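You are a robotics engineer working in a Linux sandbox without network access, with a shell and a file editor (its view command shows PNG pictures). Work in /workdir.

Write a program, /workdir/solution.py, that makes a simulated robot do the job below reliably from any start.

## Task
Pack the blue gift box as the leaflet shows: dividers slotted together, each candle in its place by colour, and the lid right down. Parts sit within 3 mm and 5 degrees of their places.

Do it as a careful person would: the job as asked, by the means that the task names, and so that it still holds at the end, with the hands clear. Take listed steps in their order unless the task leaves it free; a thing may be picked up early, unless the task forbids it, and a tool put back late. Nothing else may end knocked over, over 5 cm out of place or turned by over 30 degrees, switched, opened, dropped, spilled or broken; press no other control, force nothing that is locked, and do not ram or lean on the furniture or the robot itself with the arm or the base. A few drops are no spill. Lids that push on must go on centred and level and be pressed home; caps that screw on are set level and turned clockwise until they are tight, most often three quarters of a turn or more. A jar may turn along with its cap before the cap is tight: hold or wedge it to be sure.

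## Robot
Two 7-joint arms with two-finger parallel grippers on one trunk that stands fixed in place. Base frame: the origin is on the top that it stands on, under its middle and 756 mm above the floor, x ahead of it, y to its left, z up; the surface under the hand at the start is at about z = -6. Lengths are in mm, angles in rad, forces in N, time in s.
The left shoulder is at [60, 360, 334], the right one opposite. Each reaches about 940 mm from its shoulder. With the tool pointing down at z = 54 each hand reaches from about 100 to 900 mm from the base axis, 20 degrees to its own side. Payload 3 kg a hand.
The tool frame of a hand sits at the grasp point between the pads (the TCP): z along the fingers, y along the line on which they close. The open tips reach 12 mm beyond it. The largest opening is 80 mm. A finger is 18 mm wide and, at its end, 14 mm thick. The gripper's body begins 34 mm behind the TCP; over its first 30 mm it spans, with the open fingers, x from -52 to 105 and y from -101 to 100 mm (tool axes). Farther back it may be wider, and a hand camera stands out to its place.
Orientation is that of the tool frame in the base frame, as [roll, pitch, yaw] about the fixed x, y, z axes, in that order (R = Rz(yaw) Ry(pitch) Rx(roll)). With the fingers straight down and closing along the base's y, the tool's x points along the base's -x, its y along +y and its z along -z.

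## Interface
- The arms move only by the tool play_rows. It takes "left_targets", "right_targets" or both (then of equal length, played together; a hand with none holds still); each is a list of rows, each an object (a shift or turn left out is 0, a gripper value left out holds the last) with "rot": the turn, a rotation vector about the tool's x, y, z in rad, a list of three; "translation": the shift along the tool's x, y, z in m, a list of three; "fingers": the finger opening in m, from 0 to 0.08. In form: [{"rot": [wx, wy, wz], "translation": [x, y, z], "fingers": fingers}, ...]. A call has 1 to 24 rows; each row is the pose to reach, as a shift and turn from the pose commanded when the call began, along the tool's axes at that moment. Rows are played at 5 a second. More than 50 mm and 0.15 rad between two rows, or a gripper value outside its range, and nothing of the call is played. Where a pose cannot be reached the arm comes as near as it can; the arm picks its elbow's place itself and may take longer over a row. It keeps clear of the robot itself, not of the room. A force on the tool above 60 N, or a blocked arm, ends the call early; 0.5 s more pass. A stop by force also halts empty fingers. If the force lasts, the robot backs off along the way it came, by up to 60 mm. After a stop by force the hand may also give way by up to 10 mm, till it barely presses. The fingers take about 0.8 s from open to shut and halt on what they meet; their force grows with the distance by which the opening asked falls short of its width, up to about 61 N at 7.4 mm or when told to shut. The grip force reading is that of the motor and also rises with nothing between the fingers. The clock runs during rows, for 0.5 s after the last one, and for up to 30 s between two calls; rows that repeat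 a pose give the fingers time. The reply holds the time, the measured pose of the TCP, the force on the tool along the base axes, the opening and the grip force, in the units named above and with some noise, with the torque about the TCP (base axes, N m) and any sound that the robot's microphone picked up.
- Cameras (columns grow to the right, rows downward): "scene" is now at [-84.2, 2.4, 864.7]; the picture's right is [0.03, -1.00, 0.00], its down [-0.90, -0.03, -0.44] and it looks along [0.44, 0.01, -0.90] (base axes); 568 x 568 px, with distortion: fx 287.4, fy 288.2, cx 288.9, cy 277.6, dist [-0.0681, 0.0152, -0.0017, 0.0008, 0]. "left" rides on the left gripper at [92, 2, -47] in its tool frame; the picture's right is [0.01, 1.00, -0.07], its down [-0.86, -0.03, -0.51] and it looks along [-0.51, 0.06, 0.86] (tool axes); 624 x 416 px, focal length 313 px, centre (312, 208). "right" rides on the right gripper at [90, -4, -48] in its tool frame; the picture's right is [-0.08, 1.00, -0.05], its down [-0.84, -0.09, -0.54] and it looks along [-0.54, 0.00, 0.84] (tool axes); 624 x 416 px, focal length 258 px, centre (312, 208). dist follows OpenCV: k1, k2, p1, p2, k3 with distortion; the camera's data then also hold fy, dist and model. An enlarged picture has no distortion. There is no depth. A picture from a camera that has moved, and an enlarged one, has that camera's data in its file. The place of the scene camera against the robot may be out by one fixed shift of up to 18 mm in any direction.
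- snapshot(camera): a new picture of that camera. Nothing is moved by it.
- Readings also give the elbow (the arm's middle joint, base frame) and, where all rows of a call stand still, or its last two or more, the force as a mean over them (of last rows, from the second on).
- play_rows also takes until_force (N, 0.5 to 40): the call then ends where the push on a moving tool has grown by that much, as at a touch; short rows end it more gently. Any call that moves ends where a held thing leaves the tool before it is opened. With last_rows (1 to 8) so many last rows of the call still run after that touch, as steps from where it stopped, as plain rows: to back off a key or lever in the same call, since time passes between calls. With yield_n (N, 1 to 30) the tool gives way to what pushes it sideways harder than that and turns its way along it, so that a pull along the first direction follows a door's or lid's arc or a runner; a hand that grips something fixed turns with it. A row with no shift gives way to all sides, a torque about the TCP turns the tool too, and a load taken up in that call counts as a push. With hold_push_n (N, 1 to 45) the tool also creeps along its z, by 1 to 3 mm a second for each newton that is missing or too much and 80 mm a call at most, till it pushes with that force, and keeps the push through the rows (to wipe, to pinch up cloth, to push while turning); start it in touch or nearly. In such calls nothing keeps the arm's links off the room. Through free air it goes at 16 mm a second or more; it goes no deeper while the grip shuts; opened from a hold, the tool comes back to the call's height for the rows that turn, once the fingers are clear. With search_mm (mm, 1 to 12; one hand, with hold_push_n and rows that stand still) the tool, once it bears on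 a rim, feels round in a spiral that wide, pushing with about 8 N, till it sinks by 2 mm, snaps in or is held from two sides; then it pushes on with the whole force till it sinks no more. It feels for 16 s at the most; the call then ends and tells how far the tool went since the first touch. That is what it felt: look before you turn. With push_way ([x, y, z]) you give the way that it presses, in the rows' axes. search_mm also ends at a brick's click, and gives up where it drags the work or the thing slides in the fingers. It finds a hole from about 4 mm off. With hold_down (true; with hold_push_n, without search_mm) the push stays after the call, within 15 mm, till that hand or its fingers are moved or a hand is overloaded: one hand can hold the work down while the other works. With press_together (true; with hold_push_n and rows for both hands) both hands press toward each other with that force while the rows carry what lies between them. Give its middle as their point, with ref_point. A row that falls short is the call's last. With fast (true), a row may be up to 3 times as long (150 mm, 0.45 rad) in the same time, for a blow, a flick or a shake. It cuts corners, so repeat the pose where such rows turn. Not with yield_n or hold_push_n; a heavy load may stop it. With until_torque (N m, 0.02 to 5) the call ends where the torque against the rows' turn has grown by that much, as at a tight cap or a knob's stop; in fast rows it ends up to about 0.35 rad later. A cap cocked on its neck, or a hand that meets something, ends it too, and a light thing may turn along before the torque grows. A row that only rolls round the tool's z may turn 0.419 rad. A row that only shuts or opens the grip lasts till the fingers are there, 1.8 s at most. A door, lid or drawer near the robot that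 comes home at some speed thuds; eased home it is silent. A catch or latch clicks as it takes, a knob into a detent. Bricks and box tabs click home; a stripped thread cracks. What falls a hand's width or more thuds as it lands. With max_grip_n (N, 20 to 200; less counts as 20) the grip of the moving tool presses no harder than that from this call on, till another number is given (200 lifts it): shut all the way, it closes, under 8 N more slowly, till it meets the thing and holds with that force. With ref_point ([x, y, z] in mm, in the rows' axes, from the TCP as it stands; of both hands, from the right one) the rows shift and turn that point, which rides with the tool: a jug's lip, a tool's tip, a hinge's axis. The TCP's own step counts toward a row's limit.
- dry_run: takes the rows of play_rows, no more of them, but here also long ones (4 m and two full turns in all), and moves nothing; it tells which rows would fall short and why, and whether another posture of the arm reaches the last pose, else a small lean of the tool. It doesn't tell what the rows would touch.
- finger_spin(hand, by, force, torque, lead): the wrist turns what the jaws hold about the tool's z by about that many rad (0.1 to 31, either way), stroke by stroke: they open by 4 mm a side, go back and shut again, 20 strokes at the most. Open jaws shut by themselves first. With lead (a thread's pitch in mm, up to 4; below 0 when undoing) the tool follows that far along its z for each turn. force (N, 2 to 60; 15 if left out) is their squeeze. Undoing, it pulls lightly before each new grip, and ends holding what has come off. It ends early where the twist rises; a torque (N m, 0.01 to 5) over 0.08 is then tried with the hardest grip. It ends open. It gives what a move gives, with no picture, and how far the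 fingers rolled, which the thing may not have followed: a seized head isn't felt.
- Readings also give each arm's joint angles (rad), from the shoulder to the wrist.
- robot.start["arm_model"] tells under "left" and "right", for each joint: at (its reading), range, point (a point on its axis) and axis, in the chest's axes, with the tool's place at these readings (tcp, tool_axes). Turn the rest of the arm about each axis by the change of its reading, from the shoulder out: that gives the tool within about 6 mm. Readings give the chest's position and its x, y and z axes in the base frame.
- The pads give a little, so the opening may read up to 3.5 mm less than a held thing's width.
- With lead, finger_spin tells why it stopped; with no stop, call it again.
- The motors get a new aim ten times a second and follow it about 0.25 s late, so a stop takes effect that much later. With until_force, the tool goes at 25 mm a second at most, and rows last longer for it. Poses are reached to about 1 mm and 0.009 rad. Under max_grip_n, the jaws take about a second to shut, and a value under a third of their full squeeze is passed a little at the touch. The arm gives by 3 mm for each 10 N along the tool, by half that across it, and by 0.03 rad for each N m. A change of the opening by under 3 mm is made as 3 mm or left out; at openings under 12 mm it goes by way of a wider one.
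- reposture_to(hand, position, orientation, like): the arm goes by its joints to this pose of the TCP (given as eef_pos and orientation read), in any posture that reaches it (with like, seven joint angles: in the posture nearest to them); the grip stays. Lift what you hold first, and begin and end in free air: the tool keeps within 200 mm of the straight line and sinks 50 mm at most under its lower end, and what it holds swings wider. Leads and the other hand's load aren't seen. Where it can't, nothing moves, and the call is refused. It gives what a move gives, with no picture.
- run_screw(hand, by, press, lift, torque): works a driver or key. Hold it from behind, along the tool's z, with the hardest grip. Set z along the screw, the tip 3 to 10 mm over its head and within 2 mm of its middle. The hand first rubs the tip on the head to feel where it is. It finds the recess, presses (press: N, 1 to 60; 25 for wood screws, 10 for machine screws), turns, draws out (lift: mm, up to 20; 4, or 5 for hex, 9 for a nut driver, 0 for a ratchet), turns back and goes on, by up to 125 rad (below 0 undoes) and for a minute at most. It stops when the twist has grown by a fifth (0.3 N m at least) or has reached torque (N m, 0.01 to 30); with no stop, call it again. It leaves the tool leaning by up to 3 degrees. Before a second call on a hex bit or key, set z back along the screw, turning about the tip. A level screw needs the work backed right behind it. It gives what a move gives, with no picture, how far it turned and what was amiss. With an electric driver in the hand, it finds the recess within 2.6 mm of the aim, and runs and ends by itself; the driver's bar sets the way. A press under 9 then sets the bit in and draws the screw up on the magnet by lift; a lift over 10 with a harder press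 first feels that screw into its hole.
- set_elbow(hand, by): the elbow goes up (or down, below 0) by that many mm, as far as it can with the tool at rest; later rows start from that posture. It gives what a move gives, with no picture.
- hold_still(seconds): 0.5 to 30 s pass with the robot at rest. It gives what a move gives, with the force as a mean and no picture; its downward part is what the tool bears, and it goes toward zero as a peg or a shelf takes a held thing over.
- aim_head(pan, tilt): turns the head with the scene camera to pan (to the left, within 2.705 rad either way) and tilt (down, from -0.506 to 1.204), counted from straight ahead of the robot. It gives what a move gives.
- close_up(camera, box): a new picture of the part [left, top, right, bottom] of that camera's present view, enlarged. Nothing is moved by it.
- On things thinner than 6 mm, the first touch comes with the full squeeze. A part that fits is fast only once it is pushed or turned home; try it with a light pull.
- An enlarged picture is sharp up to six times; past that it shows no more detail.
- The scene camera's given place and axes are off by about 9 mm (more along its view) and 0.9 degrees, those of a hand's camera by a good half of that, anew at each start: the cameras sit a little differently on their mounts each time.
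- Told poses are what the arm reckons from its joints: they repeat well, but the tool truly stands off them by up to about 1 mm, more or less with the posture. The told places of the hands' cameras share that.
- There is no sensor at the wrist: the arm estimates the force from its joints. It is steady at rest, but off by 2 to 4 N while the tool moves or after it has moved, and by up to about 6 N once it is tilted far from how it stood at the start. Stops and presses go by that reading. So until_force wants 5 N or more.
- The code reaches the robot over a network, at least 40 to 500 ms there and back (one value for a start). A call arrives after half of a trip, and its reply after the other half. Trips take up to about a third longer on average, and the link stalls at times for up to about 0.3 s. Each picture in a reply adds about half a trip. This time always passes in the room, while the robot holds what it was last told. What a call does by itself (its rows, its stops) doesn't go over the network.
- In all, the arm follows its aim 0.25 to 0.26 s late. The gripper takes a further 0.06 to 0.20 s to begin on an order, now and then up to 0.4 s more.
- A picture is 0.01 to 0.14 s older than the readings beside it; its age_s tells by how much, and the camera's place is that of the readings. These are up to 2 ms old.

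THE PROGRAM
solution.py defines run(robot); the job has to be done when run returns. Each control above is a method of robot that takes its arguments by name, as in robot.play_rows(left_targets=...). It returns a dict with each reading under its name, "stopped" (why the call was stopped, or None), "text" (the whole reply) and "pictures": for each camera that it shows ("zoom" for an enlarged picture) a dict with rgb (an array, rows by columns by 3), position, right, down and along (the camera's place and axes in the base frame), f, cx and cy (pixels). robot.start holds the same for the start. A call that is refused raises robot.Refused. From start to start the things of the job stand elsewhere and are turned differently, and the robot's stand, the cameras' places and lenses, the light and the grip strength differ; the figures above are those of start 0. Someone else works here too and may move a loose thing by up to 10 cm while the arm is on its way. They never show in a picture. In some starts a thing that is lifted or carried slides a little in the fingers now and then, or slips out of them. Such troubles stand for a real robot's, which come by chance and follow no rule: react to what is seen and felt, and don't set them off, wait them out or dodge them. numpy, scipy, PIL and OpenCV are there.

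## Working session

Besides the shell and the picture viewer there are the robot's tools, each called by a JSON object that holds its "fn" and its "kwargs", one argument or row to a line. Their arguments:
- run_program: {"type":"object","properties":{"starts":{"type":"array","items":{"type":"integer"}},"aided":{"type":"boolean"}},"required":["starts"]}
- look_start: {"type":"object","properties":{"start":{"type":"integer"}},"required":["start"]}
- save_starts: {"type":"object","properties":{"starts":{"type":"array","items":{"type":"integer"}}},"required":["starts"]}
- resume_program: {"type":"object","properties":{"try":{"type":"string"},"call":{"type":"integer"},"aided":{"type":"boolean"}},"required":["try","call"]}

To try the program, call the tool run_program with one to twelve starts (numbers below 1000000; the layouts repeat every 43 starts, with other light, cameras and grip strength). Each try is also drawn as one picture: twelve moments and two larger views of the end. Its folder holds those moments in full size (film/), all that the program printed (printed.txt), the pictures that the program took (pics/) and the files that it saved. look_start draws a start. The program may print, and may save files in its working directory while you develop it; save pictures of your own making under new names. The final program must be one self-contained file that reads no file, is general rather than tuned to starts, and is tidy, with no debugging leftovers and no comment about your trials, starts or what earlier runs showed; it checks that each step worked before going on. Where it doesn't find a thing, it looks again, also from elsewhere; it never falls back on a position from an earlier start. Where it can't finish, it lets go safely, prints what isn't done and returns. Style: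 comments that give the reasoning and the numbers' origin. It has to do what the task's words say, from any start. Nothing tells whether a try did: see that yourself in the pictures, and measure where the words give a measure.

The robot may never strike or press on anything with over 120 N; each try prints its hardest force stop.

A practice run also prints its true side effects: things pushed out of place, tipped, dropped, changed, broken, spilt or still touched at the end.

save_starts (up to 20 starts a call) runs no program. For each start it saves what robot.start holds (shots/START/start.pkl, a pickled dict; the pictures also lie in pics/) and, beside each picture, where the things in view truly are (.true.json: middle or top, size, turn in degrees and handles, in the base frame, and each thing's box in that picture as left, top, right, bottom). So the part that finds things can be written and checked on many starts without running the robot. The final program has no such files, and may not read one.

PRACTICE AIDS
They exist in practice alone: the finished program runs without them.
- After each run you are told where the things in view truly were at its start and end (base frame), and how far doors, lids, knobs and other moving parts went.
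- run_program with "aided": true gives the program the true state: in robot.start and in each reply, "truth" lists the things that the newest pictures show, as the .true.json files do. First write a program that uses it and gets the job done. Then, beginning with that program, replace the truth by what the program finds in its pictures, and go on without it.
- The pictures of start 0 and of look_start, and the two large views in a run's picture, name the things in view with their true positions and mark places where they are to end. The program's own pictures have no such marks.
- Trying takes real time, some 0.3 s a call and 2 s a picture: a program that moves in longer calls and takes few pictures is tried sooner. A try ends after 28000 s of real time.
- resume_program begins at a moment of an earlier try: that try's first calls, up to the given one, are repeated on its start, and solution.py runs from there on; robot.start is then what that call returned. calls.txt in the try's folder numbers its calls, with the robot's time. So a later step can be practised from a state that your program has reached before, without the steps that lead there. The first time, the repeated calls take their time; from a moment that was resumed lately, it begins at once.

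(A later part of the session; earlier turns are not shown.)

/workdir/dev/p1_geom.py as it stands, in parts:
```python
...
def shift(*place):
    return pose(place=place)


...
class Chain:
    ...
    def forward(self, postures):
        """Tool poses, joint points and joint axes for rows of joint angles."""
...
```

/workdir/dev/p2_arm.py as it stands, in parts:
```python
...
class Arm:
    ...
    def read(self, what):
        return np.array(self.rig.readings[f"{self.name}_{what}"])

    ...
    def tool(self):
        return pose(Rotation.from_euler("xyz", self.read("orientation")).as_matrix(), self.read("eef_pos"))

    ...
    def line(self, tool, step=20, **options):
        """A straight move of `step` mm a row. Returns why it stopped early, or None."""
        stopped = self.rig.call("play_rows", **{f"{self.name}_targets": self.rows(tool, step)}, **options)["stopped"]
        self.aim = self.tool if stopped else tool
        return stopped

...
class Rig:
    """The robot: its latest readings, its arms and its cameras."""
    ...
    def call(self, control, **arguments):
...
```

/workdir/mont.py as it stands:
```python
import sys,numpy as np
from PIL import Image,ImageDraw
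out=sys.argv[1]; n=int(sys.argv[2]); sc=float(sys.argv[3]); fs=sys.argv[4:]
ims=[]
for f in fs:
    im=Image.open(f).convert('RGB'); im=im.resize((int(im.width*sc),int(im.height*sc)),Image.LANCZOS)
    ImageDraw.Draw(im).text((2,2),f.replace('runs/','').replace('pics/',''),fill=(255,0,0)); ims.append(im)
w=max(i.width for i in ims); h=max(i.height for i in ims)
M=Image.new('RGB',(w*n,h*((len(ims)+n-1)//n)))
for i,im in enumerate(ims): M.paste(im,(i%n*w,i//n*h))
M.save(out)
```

View /workdir/m.png

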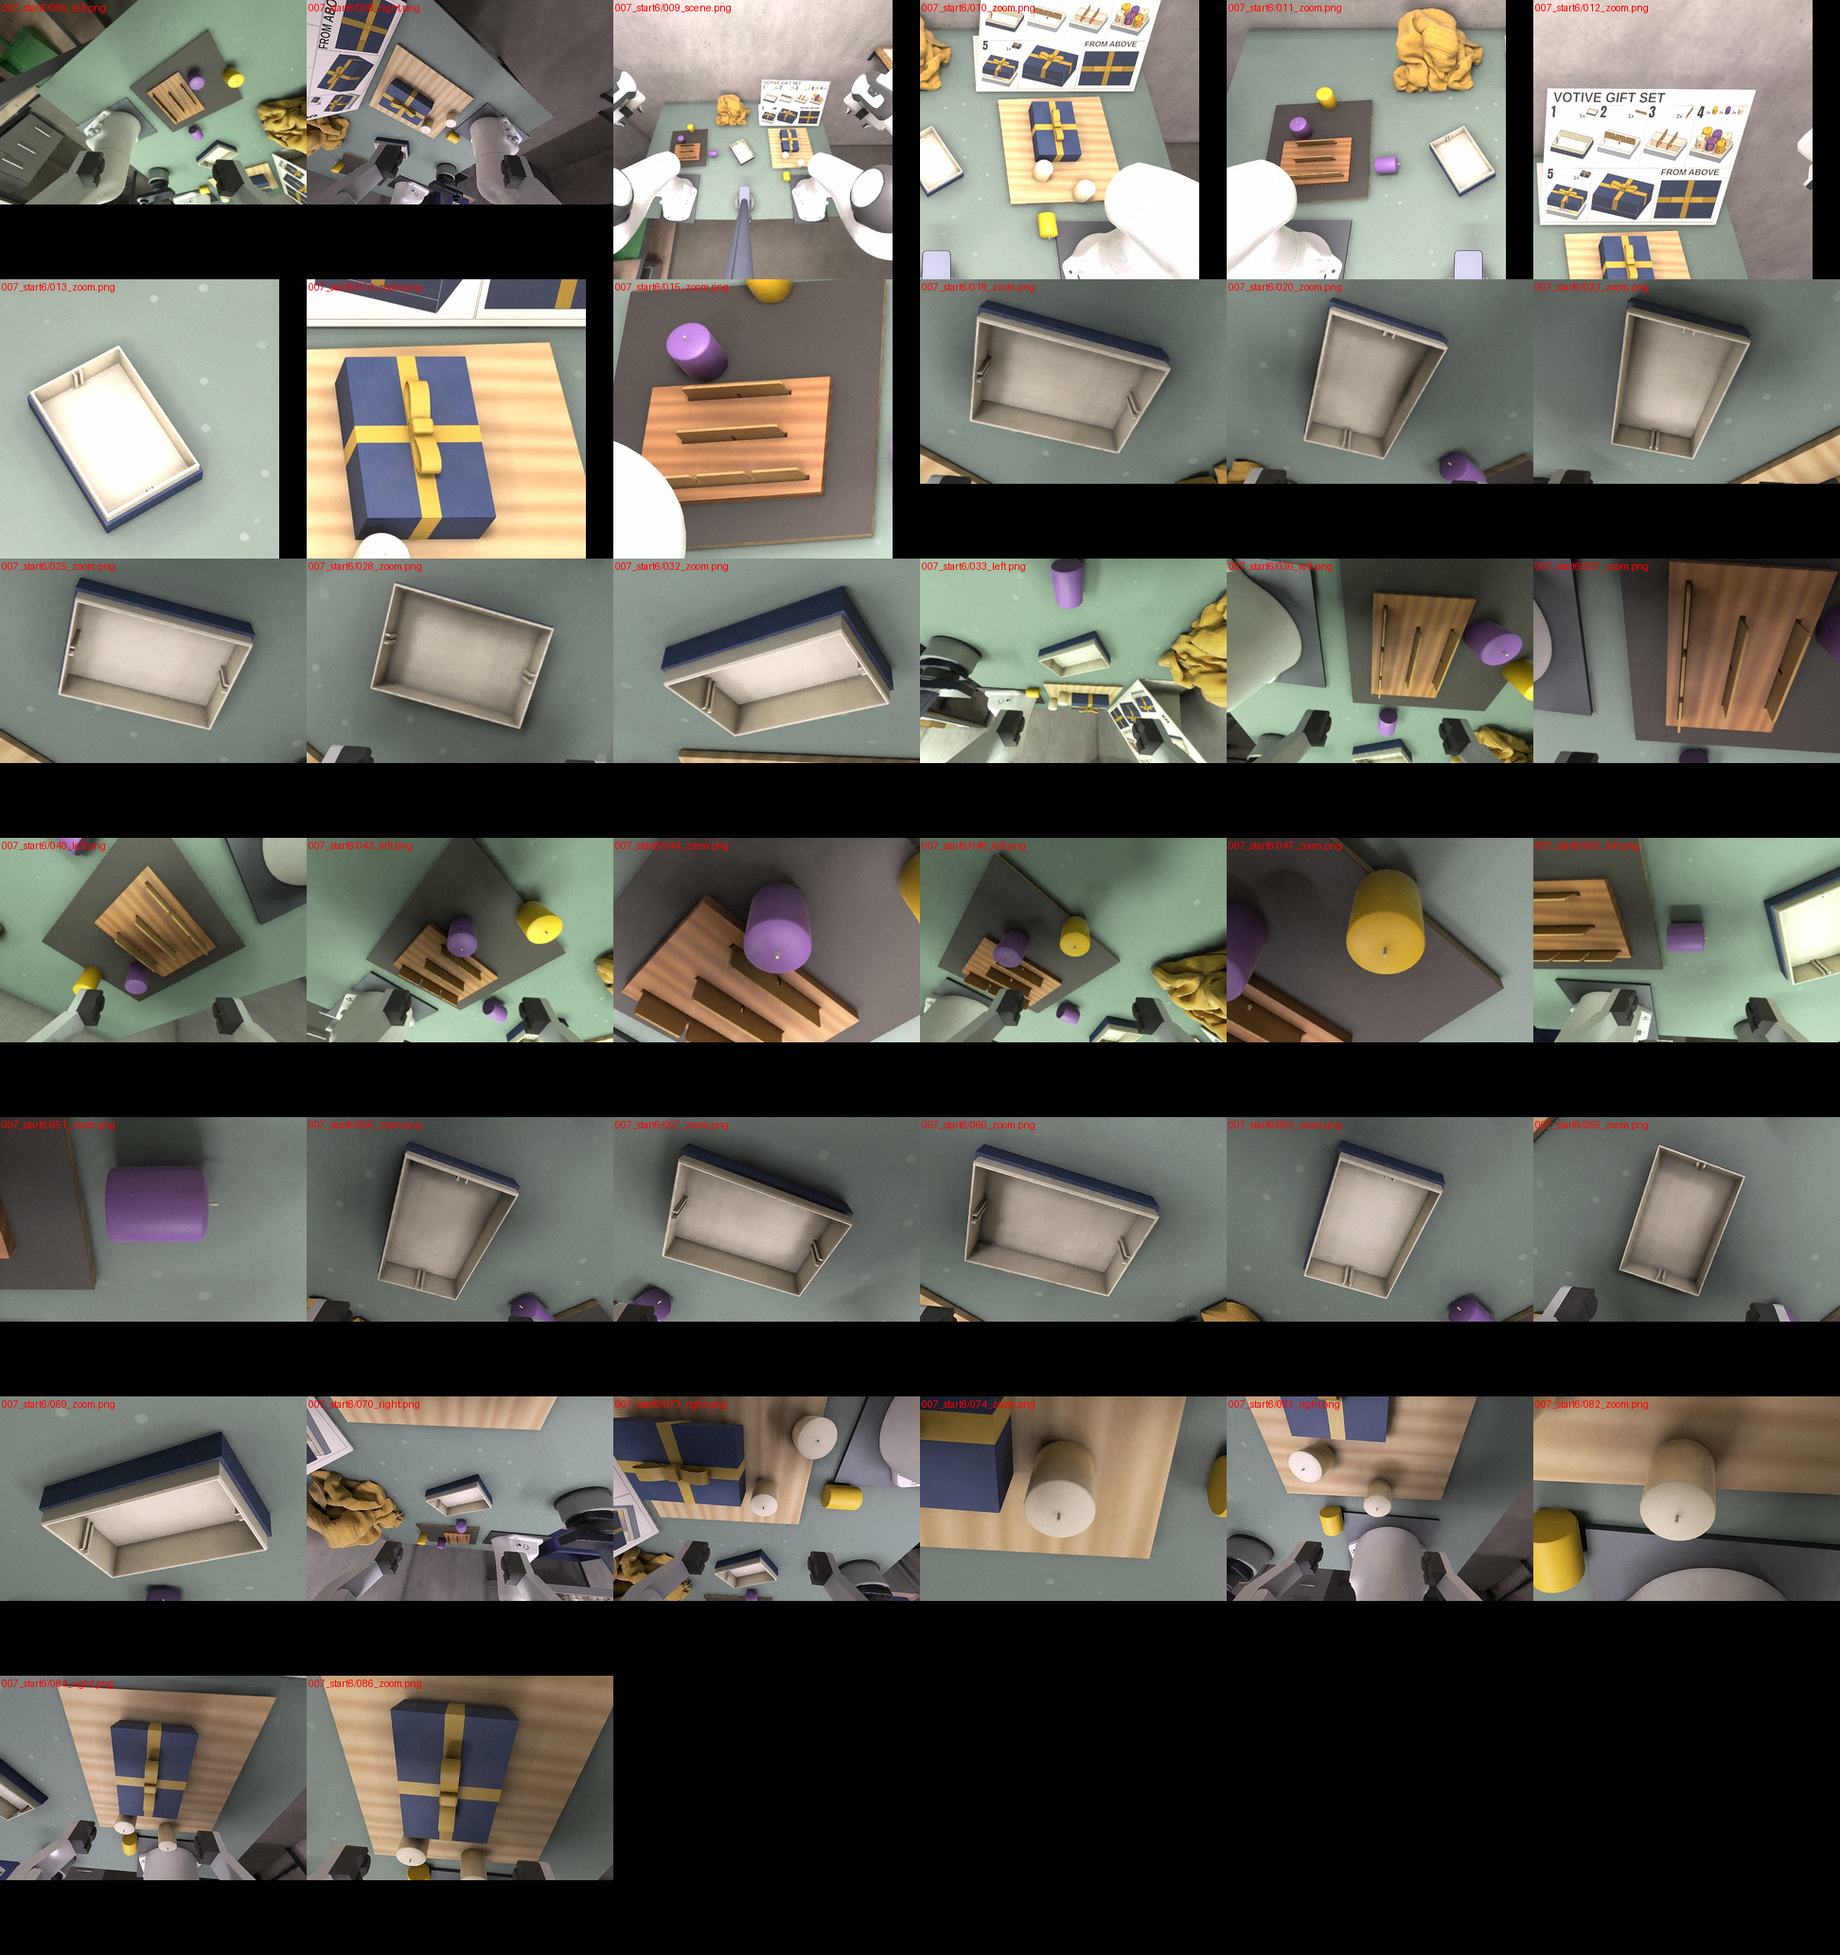

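{"fn": "run_program", "kwargs": {
  "starts": [7,8,12,14,23,24,27],
  "aided": true
}}

```text
start 7: the program ran to its end; ended at 123 s after 81 calls; force stops 0; side effects: none; picture: runs/008_start7/film.png
truly, at the start (base frame, mm): gift box middle [230.0, -54.0, 10.0], turned -122.0 degrees; long divider middle [210.0, 240.0, 22.0], turned 97.0 degrees; short divider middle [254.0, 246.0, 22.0], turned 97.0 degrees; short divider middle [298.0, 251.0, 22.0], turned 97.0 degrees; cream votive middle [417.0, 362.0, 32.0], turned 116.0 degrees; purple votive middle [146.0, -216.0, 21.0], turned -137.0 degrees; yellow votive middle [391.0, 142.0, 32.0], turned -117.0 degrees; yellow votive middle [194.0, -309.0, 32.0], turned -152.0 degrees; purple votive middle [343.0, 341.0, 32.0], turned 12.0 degrees; cream votive middle [224.0, -226.0, 32.0], turned 8.0 degrees; gift box lid middle [386.0, -336.0, 36.0], turned 136.0 degrees; yellow t-shirt middle [577.0, 41.0, 38.0], its own corners (two of the hem, then the upper outer ends) [[477.0, 77.0, -6.0], [509.0, 61.0, -6.0], [482.0, -4.0, 23.0], [483.0, 10.0, -4.0]], the middle of its top edge [637.0, 22.0, 71.0], 12% lying open; divider board middle [294.0, 251.0, 4.0], turned -83.0 degrees; gift box leaflet middle [597.0, -360.0, 125.0], turned -87.0 degrees
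truly, at the end (base frame, mm): gift box middle [230.0, -54.0, 10.0], turned -122.0 degrees; long divider middle [210.0, 240.0, 22.0], turned 97.0 degrees; short divider middle [254.0, 246.0, 22.0], turned 97.0 degrees; short divider middle [298.0, 251.0, 22.0], turned 97.0 degrees; cream votive middle [417.0, 362.0, 32.0], turned 116.0 degrees; purple votive middle [146.0, -216.0, 21.0], turned -137.0 degrees; yellow votive middle [391.0, 142.0, 32.0], turned -117.0 degrees; yellow votive middle [194.0, -309.0, 32.0], turned -152.0 degrees; purple votive middle [343.0, 341.0, 32.0], turned 12.0 degrees; cream votive middle [224.0, -226.0, 32.0], turned 8.0 degrees; gift box lid middle [386.0, -336.0, 36.0], turned 136.0 degrees; divider board middle [294.0, 251.0, 4.0], turned -83.0 degrees; lid board middle [329.0, -314.0, -2.0], turned -87.0 degrees; gift box leaflet middle [597.0, -360.0, 125.0], turned -87.0 degrees; yellow t-shirt middle [577.0, 41.0, 38.0], its own corners (two of the hem, then the upper outer ends) [[477.0, 77.0, -6.0], [509.0, 61.0, -6.0], [482.0, -4.0, 23.0], [483.0, 10.0, -4.0]], the middle of its top edge [637.0, 22.0, 71.0], 12% lying open
the left arm was stopped: stopped (left hand): the arm was blocked; the commanded pose is now the measured one [330. 520. 330.] [-0.43 -0.76 -0.1   2.76 -0.08  1.15 -2.67]
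no go left [330. 520. 330.]
no go right [ 174.45436861 -308.34494376  144.6948664 ]
40 122.9

start 8: the program ran to its end; ended at 105 s after 67 calls; force stops 1, the hardest at 60 N; side effects: none; picture: runs/008_start8/film.png
truly, at the start (base frame, mm): gift box middle [283.0, 141.0, 17.0], turned 3.0 degrees; short divider middle [291.0, 442.0, 28.0], turned 89.0 degrees; short divider middle [332.0, 441.0, 28.0], turned 89.0 degrees; cream votive middle [511.0, 464.0, 19.0], turned 87.0 degrees; purple votive middle [314.0, 542.0, 37.0], turned 156.0 degrees; yellow votive middle [169.0, -40.0, 38.0], turned -177.0 degrees; yellow votive middle [158.0, -104.0, 38.0], turned 2.0 degrees; purple votive middle [410.0, 545.0, 37.0], turned 79.0 degrees; cream votive middle [113.0, -225.0, 38.0], turned 130.0 degrees; gift box lid middle [315.0, -148.0, 41.0], turned -151.0 degrees; divider board middle [328.0, 441.0, 11.0], turned -91.0 degrees; yellow t-shirt middle [560.0, 174.0, 46.0], its own corners (two of the hem, then the upper outer ends) [[467.0, 224.0, 2.0], [496.0, 203.0, 1.0], [460.0, 143.0, 30.0], [463.0, 156.0, 4.0]], the middle of its top edge [617.0, 147.0, 79.0], 12% lying open; gift box leaflet middle [526.0, -232.0, 133.0], turned -96.0 degrees
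truly, at the end (base frame, mm): gift box middle [283.0, 141.0, 17.0], turned 3.0 degrees; long divider middle [249.0, 442.0, 28.0], turned 89.0 degrees; short divider middle [291.0, 442.0, 28.0], turned 89.0 degrees; short divider middle [332.0, 441.0, 28.0], turned 89.0 degrees; cream votive middle [511.0, 464.0, 19.0], turned 87.0 degrees; purple votive middle [314.0, 542.0, 37.0], turned 156.0 degrees; yellow votive middle [169.0, -40.0, 38.0], turned -177.0 degrees; yellow votive middle [158.0, -104.0, 38.0], turned 2.0 degrees; purple votive middle [410.0, 545.0, 37.0], turned 79.0 degrees; cream votive middle [113.0, -225.0, 38.0], turned 130.0 degrees; gift box lid middle [315.0, -148.0, 41.0], turned -151.0 degrees; divider board middle [328.0, 441.0, 11.0], turned -91.0 degrees; gift box leaflet middle [526.0, -232.0, 133.0], turned -96.0 degrees
the right arm was stopped: stopped (right hand): the force on the tool passed its limit at 60 N (the readings are from after the stop); the commanded pose is now the measured one [ 330. -520.  330.] [-0.47 -0.76 -0.06  2.76 -0.04  1.15 -2.7 ]
no go right [ 330. -520.  330.]
no go left [209.8444658  195.3367323  250.00486678]
no go left [268.23997393 314.57110154 196.58478484]
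no go left [280.19088071 417.75039296 160.09382275]
37 104.6

start 12: the program ran to its end; ended at 103 s after 72 calls; force stops 0; side effects: none; picture: runs/008_start12/film.png
truly, at the start (base frame, mm): gift box middle [294.0, 83.0, 12.0], turned -154.0 degrees; long divider middle [235.0, 410.0, 24.0], turned 97.0 degrees; short divider middle [279.0, 415.0, 24.0], turned 97.0 degrees; short divider middle [324.0, 421.0, 24.0], turned 97.0 degrees; purple votive middle [192.0, -230.0, 23.0], turned 107.0 degrees; cream votive middle [417.0, 386.0, 34.0], turned 117.0 degrees; yellow votive middle [273.0, -229.0, 34.0], turned 22.0 degrees; yellow votive middle [259.0, 519.0, 34.0], turned -16.0 degrees; cream votive middle [245.0, -365.0, 14.0], turned -175.0 degrees; purple votive middle [382.0, 277.0, 23.0], turned -163.0 degrees; gift box lid middle [399.0, -203.0, 38.0], turned 173.0 degrees; yellow t-shirt middle [613.0, 181.0, 40.0], its own corners (two of the hem, then the upper outer ends) [[514.0, 217.0, -4.0], [546.0, 201.0, -4.0], [519.0, 136.0, 25.0], [519.0, 150.0, -2.0]], the middle of its top edge [673.0, 163.0, 73.0], 12% lying open; gift box leaflet middle [631.0, -174.0, 127.0], turned -86.0 degrees; lid board middle [362.0, -185.0, 0.0], turned -89.0 degrees
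truly, at the end (base frame, mm): gift box middle [294.0, 83.0, 12.0], turned -154.0 degrees; long divider middle [235.0, 410.0, 24.0], turned 97.0 degrees; short divider middle [279.0, 415.0, 24.0], turned 97.0 degrees; short divider middle [324.0, 421.0, 24.0], turned 97.0 degrees; purple votive middle [192.0, -230.0, 23.0], turned 107.0 degrees; cream votive middle [417.0, 386.0, 34.0], turned 117.0 degrees; yellow votive middle [273.0, -229.0, 34.0], turned 22.0 degrees; yellow votive middle [259.0, 519.0, 34.0], turned -16.0 degrees; cream votive middle [245.0, -365.0, 14.0], turned -175.0 degrees; purple votive middle [382.0, 277.0, 23.0], turned -163.0 degrees; gift box lid middle [399.0, -203.0, 38.0], turned 173.0 degrees; divider board middle [319.0, 420.0, 6.0], turned -83.0 degrees
no go left [214.29733648 170.04741708 218.82862485]
39 103.2

start 14: the program ran to its end; ended at 98 s after 64 calls; force stops 0; side effects: none; picture: runs/008_start14/film.png
truly, at the start (base frame, mm): gift box middle [342.0, -14.0, 12.0], turned 29.0 degrees; long divider middle [290.0, 258.0, 24.0], turned 90.0 degrees; short divider middle [333.0, 257.0, 24.0], turned 90.0 degrees; short divider middle [376.0, 257.0, 24.0], turned 90.0 degrees; cream votive middle [371.0, 148.0, 33.0], turned 4.0 degrees; yellow votive middle [415.0, 254.0, 33.0], turned 64.0 degrees; yellow votive middle [174.0, -346.0, 14.0], turned -91.0 degrees; purple votive middle [476.0, 282.0, 33.0], turned -37.0 degrees; cream votive middle [257.0, -274.0, 34.0], turned 172.0 degrees; gift box lid middle [420.0, -283.0, 37.0], turned -179.0 degrees; divider board middle [371.0, 257.0, 6.0], turned -90.0 degrees; lid board middle [381.0, -338.0, 1.0], turned -82.0 degrees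; gift box leaflet middle [656.0, -395.0, 128.0], turned -86.0 degrees
truly, at the end (base frame, mm): gift box middle [342.0, -14.0, 12.0], turned 29.0 degrees; long divider middle [290.0, 258.0, 24.0], turned 90.0 degrees; short divider middle [333.0, 257.0, 24.0], turned 90.0 degrees; short divider middle [376.0, 257.0, 24.0], turned 90.0 degrees; cream votive middle [371.0, 148.0, 33.0], turned 4.0 degrees; purple votive middle [200.0, -435.0, 23.0], turned 8.0 degrees; yellow votive middle [415.0, 254.0, 33.0], turned 64.0 degrees; yellow votive middle [174.0, -347.0, 15.0], turned -91.0 degrees; purple votive middle [476.0, 282.0, 33.0], turned -37.0 degrees; cream votive middle [257.0, -274.0, 34.0], turned 172.0 degrees; gift box lid middle [420.0, -283.0, 37.0], turned -179.0 degrees; lid board middle [381.0, -338.0, 1.0], turned -82.0 degrees; divider board middle [371.0, 257.0, 6.0], turned -90.0 degrees; gift box leaflet middle [656.0, -395.0, 128.0], turned -86.0 degrees
no go right [ 163.87468913 -353.94167401  129.65598367]
no go right [  99.57023854 -356.5551174   147.15269258]
no go right [ 163.87468913 -354.94167401  130.65598367]
no go right [  99.57023854 -357.5551174   148.15269258]
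38 97.6

start 23: the program ran to its end; ended at 119 s after 71 calls; force stops 0; side effects: none; picture: runs/008_start23/film.png
truly, at the start (base frame, mm): gift box middle [272.0, -21.0, 17.0], turned -171.0 degrees; long divider middle [220.0, 207.0, 29.0], turned 98.0 degrees; short divider middle [263.0, 212.0, 29.0], turned 98.0 degrees; short divider middle [306.0, 218.0, 29.0], turned 98.0 degrees; cream votive middle [496.0, 217.0, 19.0], turned 100.0 degrees; purple votive middle [225.0, -185.0, 19.0], turned 3.0 degrees; yellow votive middle [247.0, 333.0, 38.0], turned 129.0 degrees; yellow votive middle [279.0, -383.0, 39.0], turned 76.0 degrees; purple votive middle [388.0, 212.0, 38.0], turned -115.0 degrees; cream votive middle [247.0, -476.0, 39.0], turned 174.0 degrees; gift box lid middle [396.0, -339.0, 42.0], turned -175.0 degrees; yellow t-shirt middle [594.0, 18.0, 46.0], its own corners (two of the hem, then the upper outer ends) [[493.0, 50.0, 1.0], [525.0, 35.0, 1.0], [501.0, -31.0, 30.0], [501.0, -17.0, 4.0]], the middle of its top edge [654.0, 1.0, 78.0], 12% lying open; gift box leaflet middle [633.0, -375.0, 132.0], turned -85.0 degrees; divider board middle [301.0, 217.0, 11.0], turned -82.0 degrees; lid board middle [358.0, -362.0, 5.0], turned -85.0 degrees
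truly, at the end (base frame, mm): gift box middle [272.0, -21.0, 17.0], turned -171.0 degrees; long divider middle [220.0, 207.0, 29.0], turned 98.0 degrees; short divider middle [263.0, 212.0, 29.0], turned 98.0 degrees; short divider middle [306.0, 218.0, 29.0], turned 98.0 degrees; cream votive middle [496.0, 217.0, 19.0], turned 100.0 degrees; purple votive middle [225.0, -185.0, 19.0], turned 3.0 degrees; yellow votive middle [247.0, 333.0, 38.0], turned 129.0 degrees; yellow votive middle [279.0, -383.0, 39.0], turned 76.0 degrees; purple votive middle [388.0, 212.0, 38.0], turned -115.0 degrees; cream votive middle [247.0, -476.0, 39.0], turned 174.0 degrees; gift box lid middle [396.0, -339.0, 42.0], turned -175.0 degrees; lid board middle [358.0, -362.0, 5.0], turned -85.0 degrees; gift box leaflet middle [633.0, -375.0, 132.0], turned -85.0 degrees; divider board middle [301.0, 217.0, 11.0], turned -82.0 degrees
the left arm was stopped: stopped (left hand): the arm was blocked (upper arm on something outside); the commanded pose is now the measured one [208.  67. 231.] [ 1.05 -0.54  0.06  2.88  0.04  0.8   0.27]
no go left [207.80127851  66.51041321 231.33174137]
the left arm was stopped: stopped (left hand): the arm was blocked; the commanded pose is now the measured one [287. 180. 148.] [ 1.58 -0.78 -1.2   2.98 -1.07  0.84 -2.4 ]
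39 118.9

start 24: the program ran to its end; ended at 91 s after 68 calls; force stops 0; side effects: none; picture: runs/008_start24/film.png
truly, at the start (base frame, mm): gift box middle [304.0, 34.0, 10.0], turned -175.0 degrees; long divider middle [243.0, 310.0, 22.0], turned 98.0 degrees; short divider middle [286.0, 316.0, 22.0], turned 98.0 degrees; short divider middle [330.0, 321.0, 22.0], turned 98.0 degrees; cream votive middle [382.0, 209.0, 31.0], turned 155.0 degrees; purple votive middle [393.0, 355.0, 31.0], turned -76.0 degrees; yellow votive middle [299.0, -255.0, 32.0], turned -163.0 degrees; yellow votive middle [226.0, -290.0, 21.0], turned 65.0 degrees; purple votive middle [419.0, 519.0, 12.0], turned 9.0 degrees; cream votive middle [217.0, -192.0, 21.0], turned -109.0 degrees; gift box lid middle [487.0, -263.0, 35.0], turned -78.0 degrees; gift box leaflet middle [670.0, -224.0, 125.0], turned -82.0 degrees; yellow t-shirt middle [629.0, 129.0, 38.0], its own corners (two of the hem, then the upper outer ends) [[527.0, 159.0, -6.0], [560.0, 145.0, -6.0], [536.0, 79.0, 23.0], [536.0, 92.0, -4.0]], the middle of its top edge [689.0, 114.0, 71.0], 12% lying open; divider board middle [325.0, 321.0, 3.0], turned -82.0 degrees; lid board middle [401.0, -245.0, -2.0], turned -84.0 degrees
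truly, at the end (base frame, mm): gift box middle [304.0, 34.0, 10.0], turned -175.0 degrees; long divider middle [243.0, 310.0, 22.0], turned 98.0 degrees; short divider middle [286.0, 316.0, 22.0], turned 98.0 degrees; short divider middle [330.0, 321.0, 22.0], turned 98.0 degrees; cream votive middle [382.0, 209.0, 31.0], turned 155.0 degrees; purple votive middle [393.0, 355.0, 31.0], turned -76.0 degrees; yellow votive middle [299.0, -255.0, 32.0], turned -163.0 degrees; yellow votive middle [226.0, -290.0, 21.0], turned 65.0 degrees; purple votive middle [419.0, 519.0, 12.0], turned 9.0 degrees; cream votive middle [217.0, -192.0, 21.0], turned -109.0 degrees; gift box lid middle [487.0, -263.0, 35.0], turned -78.0 degrees; divider board middle [325.0, 321.0, 3.0], turned -82.0 degrees; lid board middle [401.0, -245.0, -2.0], turned -84.0 degrees
40 91.4

start 27: the program ran to its end; ended at 104 s after 66 calls; force stops 0; side effects: none; picture: runs/008_start27/film.png
truly, at the start (base frame, mm): gift box middle [366.0, 22.0, 14.0], turned 84.0 degrees; long divider middle [281.0, 318.0, 26.0], turned 82.0 degrees; short divider middle [325.0, 312.0, 26.0], turned 82.0 degrees; short divider middle [369.0, 305.0, 26.0], turned 82.0 degrees; purple votive middle [214.0, -197.0, 25.0], turned -149.0 degrees; cream votive middle [455.0, 211.0, 36.0], turned -23.0 degrees; yellow votive middle [437.0, 344.0, 36.0], turned -123.0 degrees; yellow votive middle [183.0, -344.0, 16.0], turned 87.0 degrees; cream votive middle [252.0, -273.0, 35.0], turned -107.0 degrees; purple votive middle [480.0, 479.0, 16.0], turned 174.0 degrees; gift box lid middle [440.0, -214.0, 39.0], turned -1.0 degrees; gift box leaflet middle [649.0, -324.0, 128.0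], turned -88.0 degrees; yellow t-shirt middle [637.0, 77.0, 41.0], its own corners (two of the hem, then the upper outer ends) [[538.0, 116.0, -3.0], [569.0, 99.0, -3.0], [541.0, 34.0, 26.0], [542.0, 48.0, -1.0]], the middle of its top edge [696.0, 58.0, 74.0], 12% lying open; lid board middle [382.0, -286.0, 1.0], turned -90.0 degrees; divider board middle [365.0, 306.0, 7.0], turned -98.0 degrees
truly, at the end (base frame, mm): gift box middle [366.0, 22.0, 14.0], turned 84.0 degrees; long divider middle [281.0, 318.0, 26.0], turned 82.0 degrees; short divider middle [325.0, 312.0, 26.0], turned 82.0 degrees; short divider middle [369.0, 305.0, 26.0], turned 82.0 degrees; purple votive middle [214.0, -197.0, 25.0], turned -149.0 degrees; cream votive middle [455.0, 211.0, 36.0], turned -23.0 degrees; yellow votive middle [437.0, 344.0, 36.0], turned -123.0 degrees; yellow votive middle [183.0, -344.0, 16.0], turned 87.0 degrees; cream votive middle [252.0, -273.0, 35.0], turned -107.0 degrees; purple votive middle [480.0, 479.0, 16.0], turned 174.0 degrees; gift box lid middle [440.0, -214.0, 39.0], turned -1.0 degrees; divider board middle [365.0, 306.0, 7.0], turned -98.0 degrees; lid board middle [382.0, -286.0, 1.0], turned -90.0 degrees; gift box leaflet middle [649.0, -324.0, 128.0], turned -88.0 degrees
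the left arm was stopped: stopped (left hand): the arm was blocked (forearm on something outside); the commanded pose is now the measured one [358. 338. 144.] [ 0.85 -0.53 -1.01  2.99 -0.82  0.63 -1.89]
reposture_to was refused: it found no way there; nothing moved [ 199. -212.  137.] [ 2.07 -0.26 -1.07  2.83  2.65 -0.48 -1.68]
no go right [ 167.75665599 -358.83856667  127.68189618]
no go right [ 104.71037957 -360.6220596   143.74149536]
38 103.9
```

```bash
cd /workdir; python3 mont.py m.png 2 1.5 runs/007_start6/pics/{028,032,037,086}_zoom.png
```

```text
(no output)
```

View /workdir/m.png

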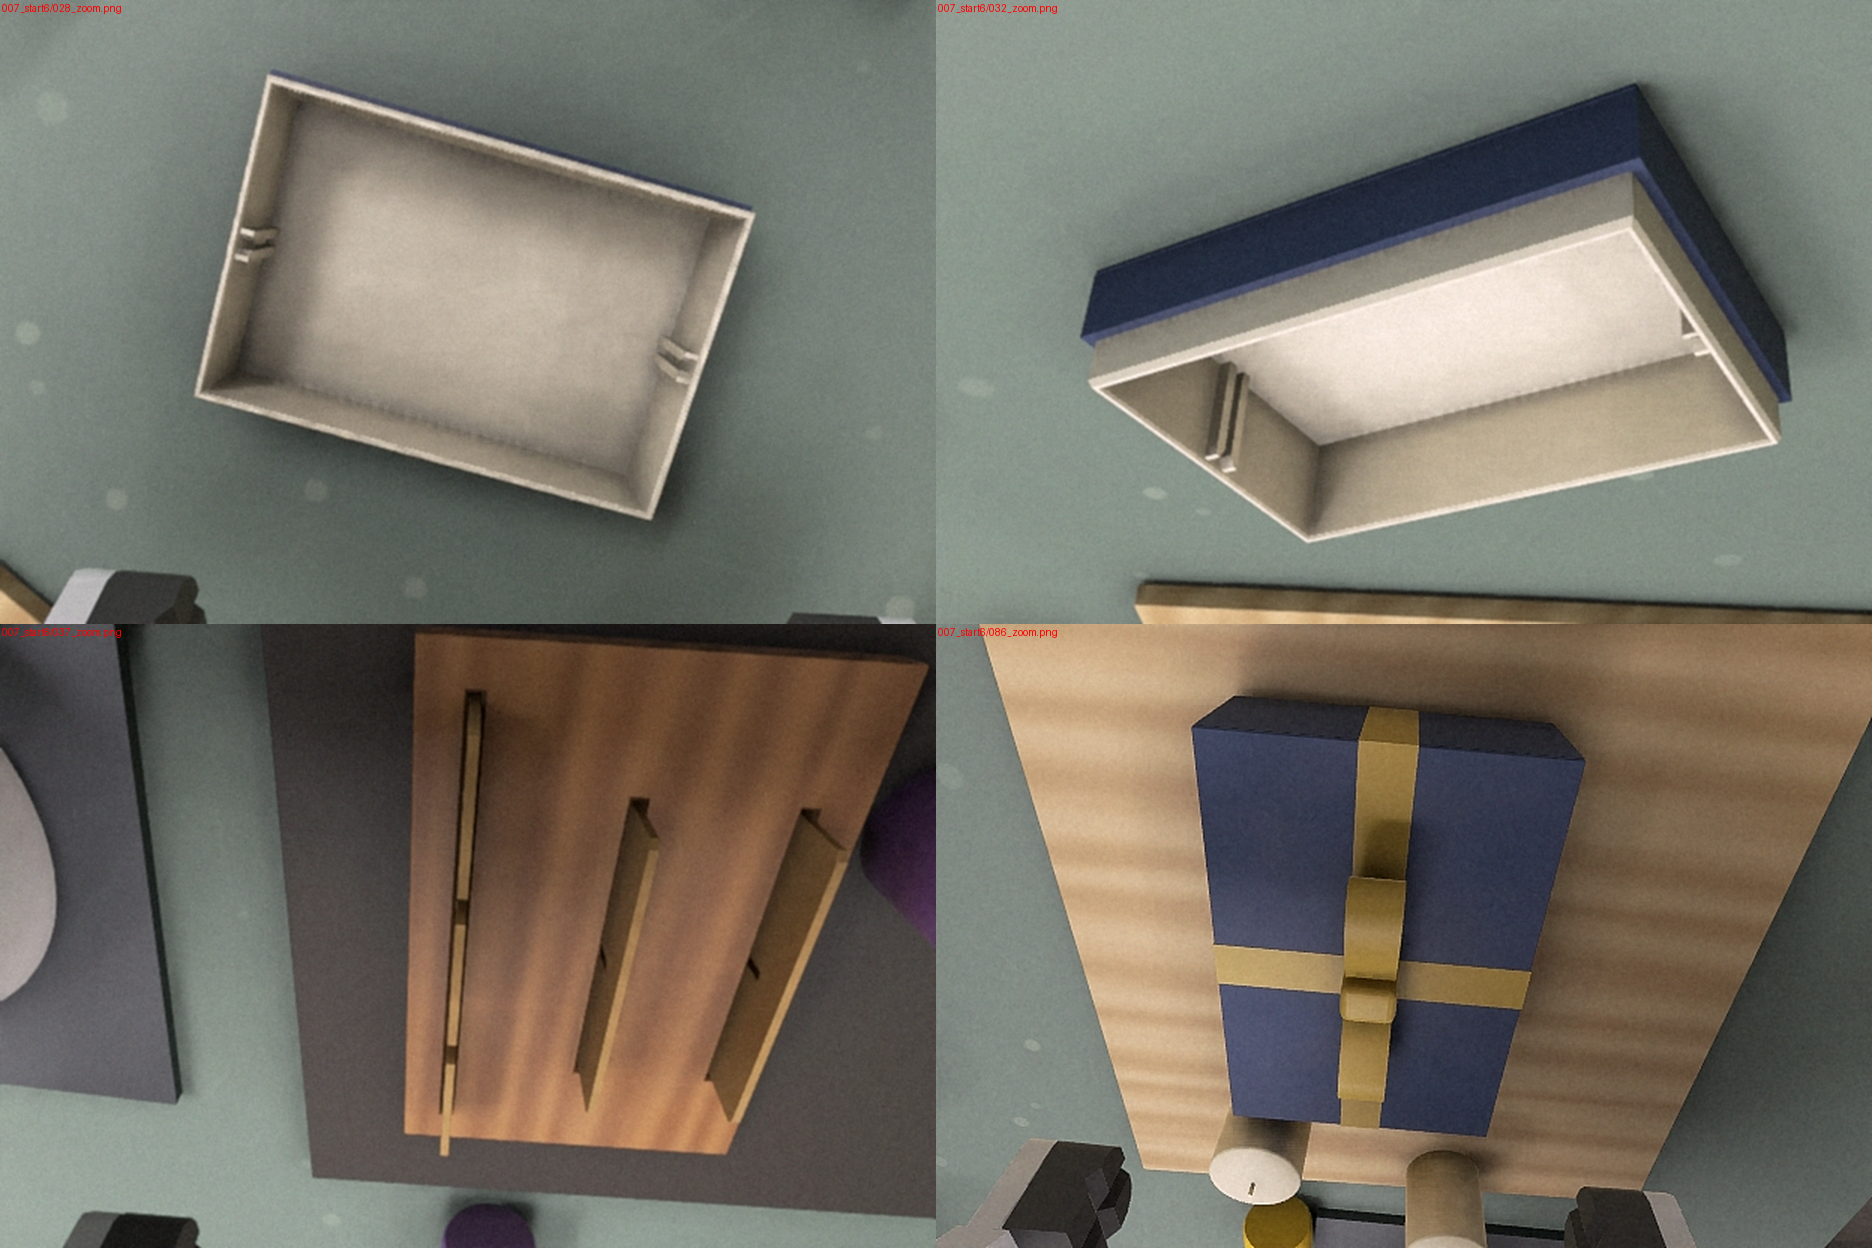

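```bash
cd /workdir; python3 - <<'E'
import pickle,numpy as np
np.set_printoptions(precision=2,suppress=True,linewidth=200)
for s,h in ((7,'left'),(8,'right'),(23,'left'),(27,'left')):
    D=pickle.load(open(f'runs/008_start{s}/log.pkl','rb')); print(s); last=None
    for e in D['log']:
        q=e['rd'][h+'_joint angles']
        if last is None or np.abs(np.array(q)-last).max()>.01: print('  ',e['tag'][:12],np.array(q),np.round(e['rd'][h+'_elbow']),np.round(e['rd'][h+'_eef_pos']))
        last=np.array(q)
E
python3 mont.py m.png 6 0.5 runs/008_start23/film/0[1-6]* runs/008_start27/film/0[2-7]* runs/008_start7/film/0[3-6]* runs/008_start8/film/1*
```

```text
7
   park [-0.51 -0.76 -0.02  2.75 -0.01  1.15 -2.72] [-79. 284. 620.] [330. 520. 330.]
   gift box [ 0.77  0.06  0.42  2.66 -0.07  0.43  0.45] [103. 271. 645.] [214. -33. 124.]
   gift box [-0.2   0.69  1.35  2.47 -1.03  0.81 -3.54] [287. 323. 566.] [209. -71. 125.]
   gift box [ 0.81  0.1   0.31  2.59 -0.07  0.46 -1.23] [119. 263. 640.] [252. -38. 124.]
   gift box [ 1.31 -0.45 -0.03  2.82 -0.02  0.77  0.5 ] [ 46. 422. 654.] [161.  24. 229.]
   gift box [1.1  0.28 0.01 2.18 0.15 1.12 0.22] [135. 210. 614.] [248. -67. 144.]
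   gift box [ 0.94 -0.14 -0.48  2.8  -2.32 -0.4   1.27] [107. 360. 657.] [234. 127. 172.]
   long divider [-0.62 -0.24  1.19  2.83 -2.63 -0.45 -1.35] [ 69. 272. 648.] [209. 219. 128.]
   dividers [-0.63 -0.24  1.17  2.77 -2.69 -0.52 -2.12] [ 70. 273. 649.] [230. 216. 144.]
   cream votive [-0.14 -0.11  0.11  2.81  0.03  0.44 -2.41] [108. 358. 657.] [434. 375. 138.]
   yellow votiv [ 0.3  -0.03  0.24  2.71  0.01  0.46 -1.83] [121. 321. 653.] [408. 154. 138.]
   purple votiv [ 0.76 -0.42 -0.89  2.99 -0.67  0.53 -2.62] [ 46. 462. 644.] [364. 337. 138.]
   gift box [ 0.47 -0.47 -0.67  2.95 -0.49  0.63 -2.67] [  8. 443. 646.] [378. 383. 171.]
8
   park [ 0.62  0.36  0.09  1.59 -0.04  1.2   0.72] [ 209. -245.  601.] [568.  66. 330.]
   park [ 0.41  0.09  0.06  1.89 -0.07  1.15 -0.02] [ 158. -312.  642.] [ 587. -102.  362.]
   gift box [ 1.13  0.26  0.06  2.32 -0.04  0.57  0.43] [ 122. -213.  619.] [250. 129. 134.]
   gift box [ 1.03  0.26  0.07  2.31 -0.03  0.58 -1.27] [ 137. -220.  619.] [296. 108. 134.]
   gift box [ 1.75  0.44 -0.56  2.12  0.36  0.68  1.75] [  67. -158.  591.] [272. 174. 134.]
   gift box [ 1.73 -0.15 -0.45  2.49 -0.09  0.79  0.55] [  91. -329.  658.] [191.  78. 238.]
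   gift box [ 1.14  0.53 -0.02  1.75  0.15  1.3   0.25] [ 158. -150.  565.] [284. 165. 155.]
   gift box [ 0.81 -0.29  0.29  2.91  1.06  0.29 -1.46] [  33. -355.  659.] [261. -46. 179.]
   yellow votiv [ 1.06 -0.19  0.12  2.87  0.05  0.47 -2.8 ] [  61. -337.  660.] [198. -33. 146.]
   yellow votiv [ 1.85 -0.46 -0.85  2.99 -0.67  0.57 -3.08] [ 145. -433.  641.] [173. -78. 147.]
   cream votive [ 0.26 -0.31  0.72  2.92 -2.71 -0.5  -0.99] [   9. -317.  654.] [ 127. -200.  146.]
   gift box lid [ 0.81 -0.21 -0.19  2.87 -0.07  0.48 -2.96] [  81. -360.  660.] [ 345. -149.  150.]
23
   park [-0.51 -0.76 -0.02  2.76 -0.02  1.15 -2.72] [-80. 284. 619.] [330. 520. 330.]
   gift box [-0.01  0.    1.08  2.71 -0.01  0.43  0.27] [101. 288. 650.] [256.   5. 128.]
   gift box [ 1.75  0.1  -0.59  2.6   0.11  0.46  1.85] [ 88. 255. 642.] [246. -37. 128.]
   gift box [ 0.99  0.07  0.    2.61 -0.    0.46 -1.41] [118. 271. 643.] [299.  -6. 128.]
   gift box [0.96 0.24 0.04 2.22 0.09 1.12 0.15] [146. 230. 621.] [290. -28. 149.]
   gift box [ 0.67 -0.05 -0.41  2.72 -2.32 -0.51  1.1 ] [127. 349. 653.] [286. 162. 173.]
   long divider [-0.73 -0.29  1.18  2.84 -2.54 -0.49  1.6 ] [ 66. 263. 646.] [223. 231. 132.]
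   dividers [ 1.89 -0.26 -1.1   2.78  2.66 -0.53 -2.55] [144. 381. 649.] [239. 234. 148.]
   cream votive [ 0.6   0.18 -0.3   2.48  0.12  0.48 -2.17] [186. 304. 630.] [517. 229. 122.]
   yellow votiv [ 1.44 -0.26 -1.02  2.83  2.66 -0.5   0.07] [125. 408. 651.] [258. 312. 141.]
   purple votiv [ 0.58 -0.12 -0.22  2.81 -0.06  0.45 -1.95] [106. 352. 657.] [409. 224. 140.]
   gift box [-0.51 -0.76 -0.02  2.76 -0.02  1.15 -2.72] [-79. 285. 620.] [330. 520. 330.]
27
   park [-0.52 -0.76 -0.02  2.76 -0.01  1.15 -2.72] [-79. 284. 620.] [330. 520. 330.]
   gift box [ 0.64  0.05  0.18  2.66 -0.02  0.44  0.04] [129. 289. 645.] [345.  48. 124.]
   gift box [ 1.09  0.13 -0.18  2.55  0.05  0.47  1.67] [128. 260. 637.] [340.   1. 124.]
   gift box [ 0.79  0.14 -0.03  2.53  0.02  0.47 -1.65] [149. 273. 636.] [393.  42. 124.]
   gift box [ 0.78 -0.48  0.04  2.85  0.03  0.77 -0.01] [  6. 407. 653.] [296. 110. 228.]
   gift box [ 0.84  0.3  -0.02  2.15  0.01  1.15  0.01] [176. 234. 612.] [379.  16. 147.]
   gift box [ 0.26 -0.29  0.15  2.9   0.88  0.54 -1.94] [ 46. 351. 660.] [377. 208. 168.]
   long divider [ 1.86 -0.25 -1.36  2.78  2.58 -0.47 -0.7 ] [155. 396. 644.] [274. 291. 128.]
   dividers [ 1.76 -0.24 -1.33  2.72  2.67 -0.53 -1.67] [149. 401. 646.] [290. 298. 144.]
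   cream votive [ 0.6   0.05 -0.29  2.61  0.03  0.49 -2.07] [151. 326. 646.] [477. 228. 138.]
   yellow votiv [ 0.42 -0.05 -0.43  2.73 -0.04  0.46 -2.33] [127. 368. 654.] [458. 362. 138.]
   purple votiv [ 0.02  0.16 -0.3   2.53  0.11  0.46 -2.74] [190. 382. 633.] [501. 496. 118.]
   gift box [-0.51 -0.76 -0.02  2.76 -0.02  1.15 -2.72] [-79. 284. 620.] [330. 520. 330.]
```

View /workdir/m.png

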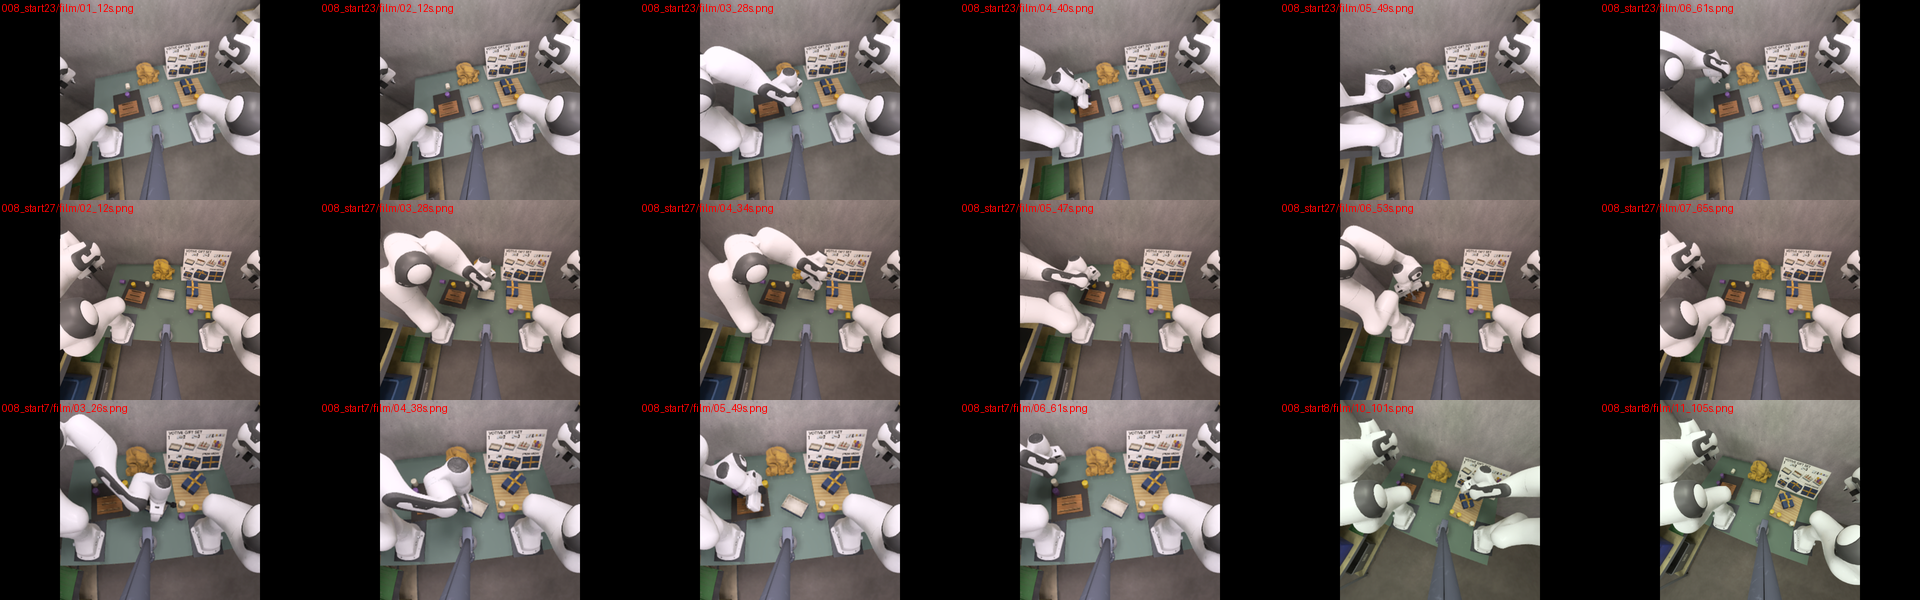

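```bash
cd /workdir; head -8 runs/008_start8/calls.txt; sed -n 17,26p runs/008_start23/calls.txt; cat > dev/t2.py <<'E'

np.set_printoptions(precision=2,suppress=True,linewidth=200)
def run(robot):
    rig=Rig(robot)
    for a in rig.arms.values(): a.line(shift(0,0,max(0,330-a.tool[2,3]))@a.aim,40)
    def go(h,q,n=1):
        a=rig.arms[h]; q0=a.read('joint angles')
        for qq in np.linspace(q0,q,n+1)[1:]:
            T=a.chain.forward(qq)[0][0]; t=rig.readings['time']
            r=rig.call('reposture_to',hand=h,position=T[:3,3].tolist(),orientation=Rotation.from_matrix(T[:3,:3]).as_euler('xyz').tolist(),like=qq.tolist())
            if r['stopped']:
                print('STOP',q0,qq,a.read('joint angles'),r['stopped'],a.read('ft_force'),[l for l in r['text'].split('\n') if not l.startswith(('left_','right_','chest','head'))]); rig.call('snapshot',camera='scene'); rig.call('snapshot',camera=h)
            elif n==1: print(h,'ok %.1f s'%(r['time']-t),abs(qq-q0).max().round(2),abs(qq-a.read('joint angles')).max().round(2))
    go('left',[-0.51,-0.76,-0.02,2.75,-0.01,1.15,-2.72])
    q0=rig.arms['right'].read('joint angles'); print(q0)
    P=[-0.47,-0.76,-0.06,2.76,-0.04,1.15,-2.7]
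    go('right',P); go('right',P)
    go('right',q0,6); go('right',P,6)
    for i in range(3):
        go('left',[.99,.07,0,2.61,0,.46,-1.41]); go('left',[1.05,-0.54,0.06,2.88,0.04,0.8,0.27])
E
cat dev/p1_geom.py dev/p2_arm.py dev/t2.py > solution.py
```

```text
1 1.1 s play_rows
2 2.1 s play_rows
3 6.6 s reposture_to
4 7.0 s snapshot
5 9.8 s reposture_to
6 10.1 s snapshot
7 10.5 s snapshot
8 11.0 s close_up
17 23.2 s close_up
18 28.5 s reposture_to
19 28.6 s close_up
20 31.9 s reposture_to
21 34.0 s reposture_to
22 34.2 s close_up
23 36.5 s reposture_to
24 38.5 s reposture_to
25 40.2 s reposture_to
26 40.4 s close_up
```

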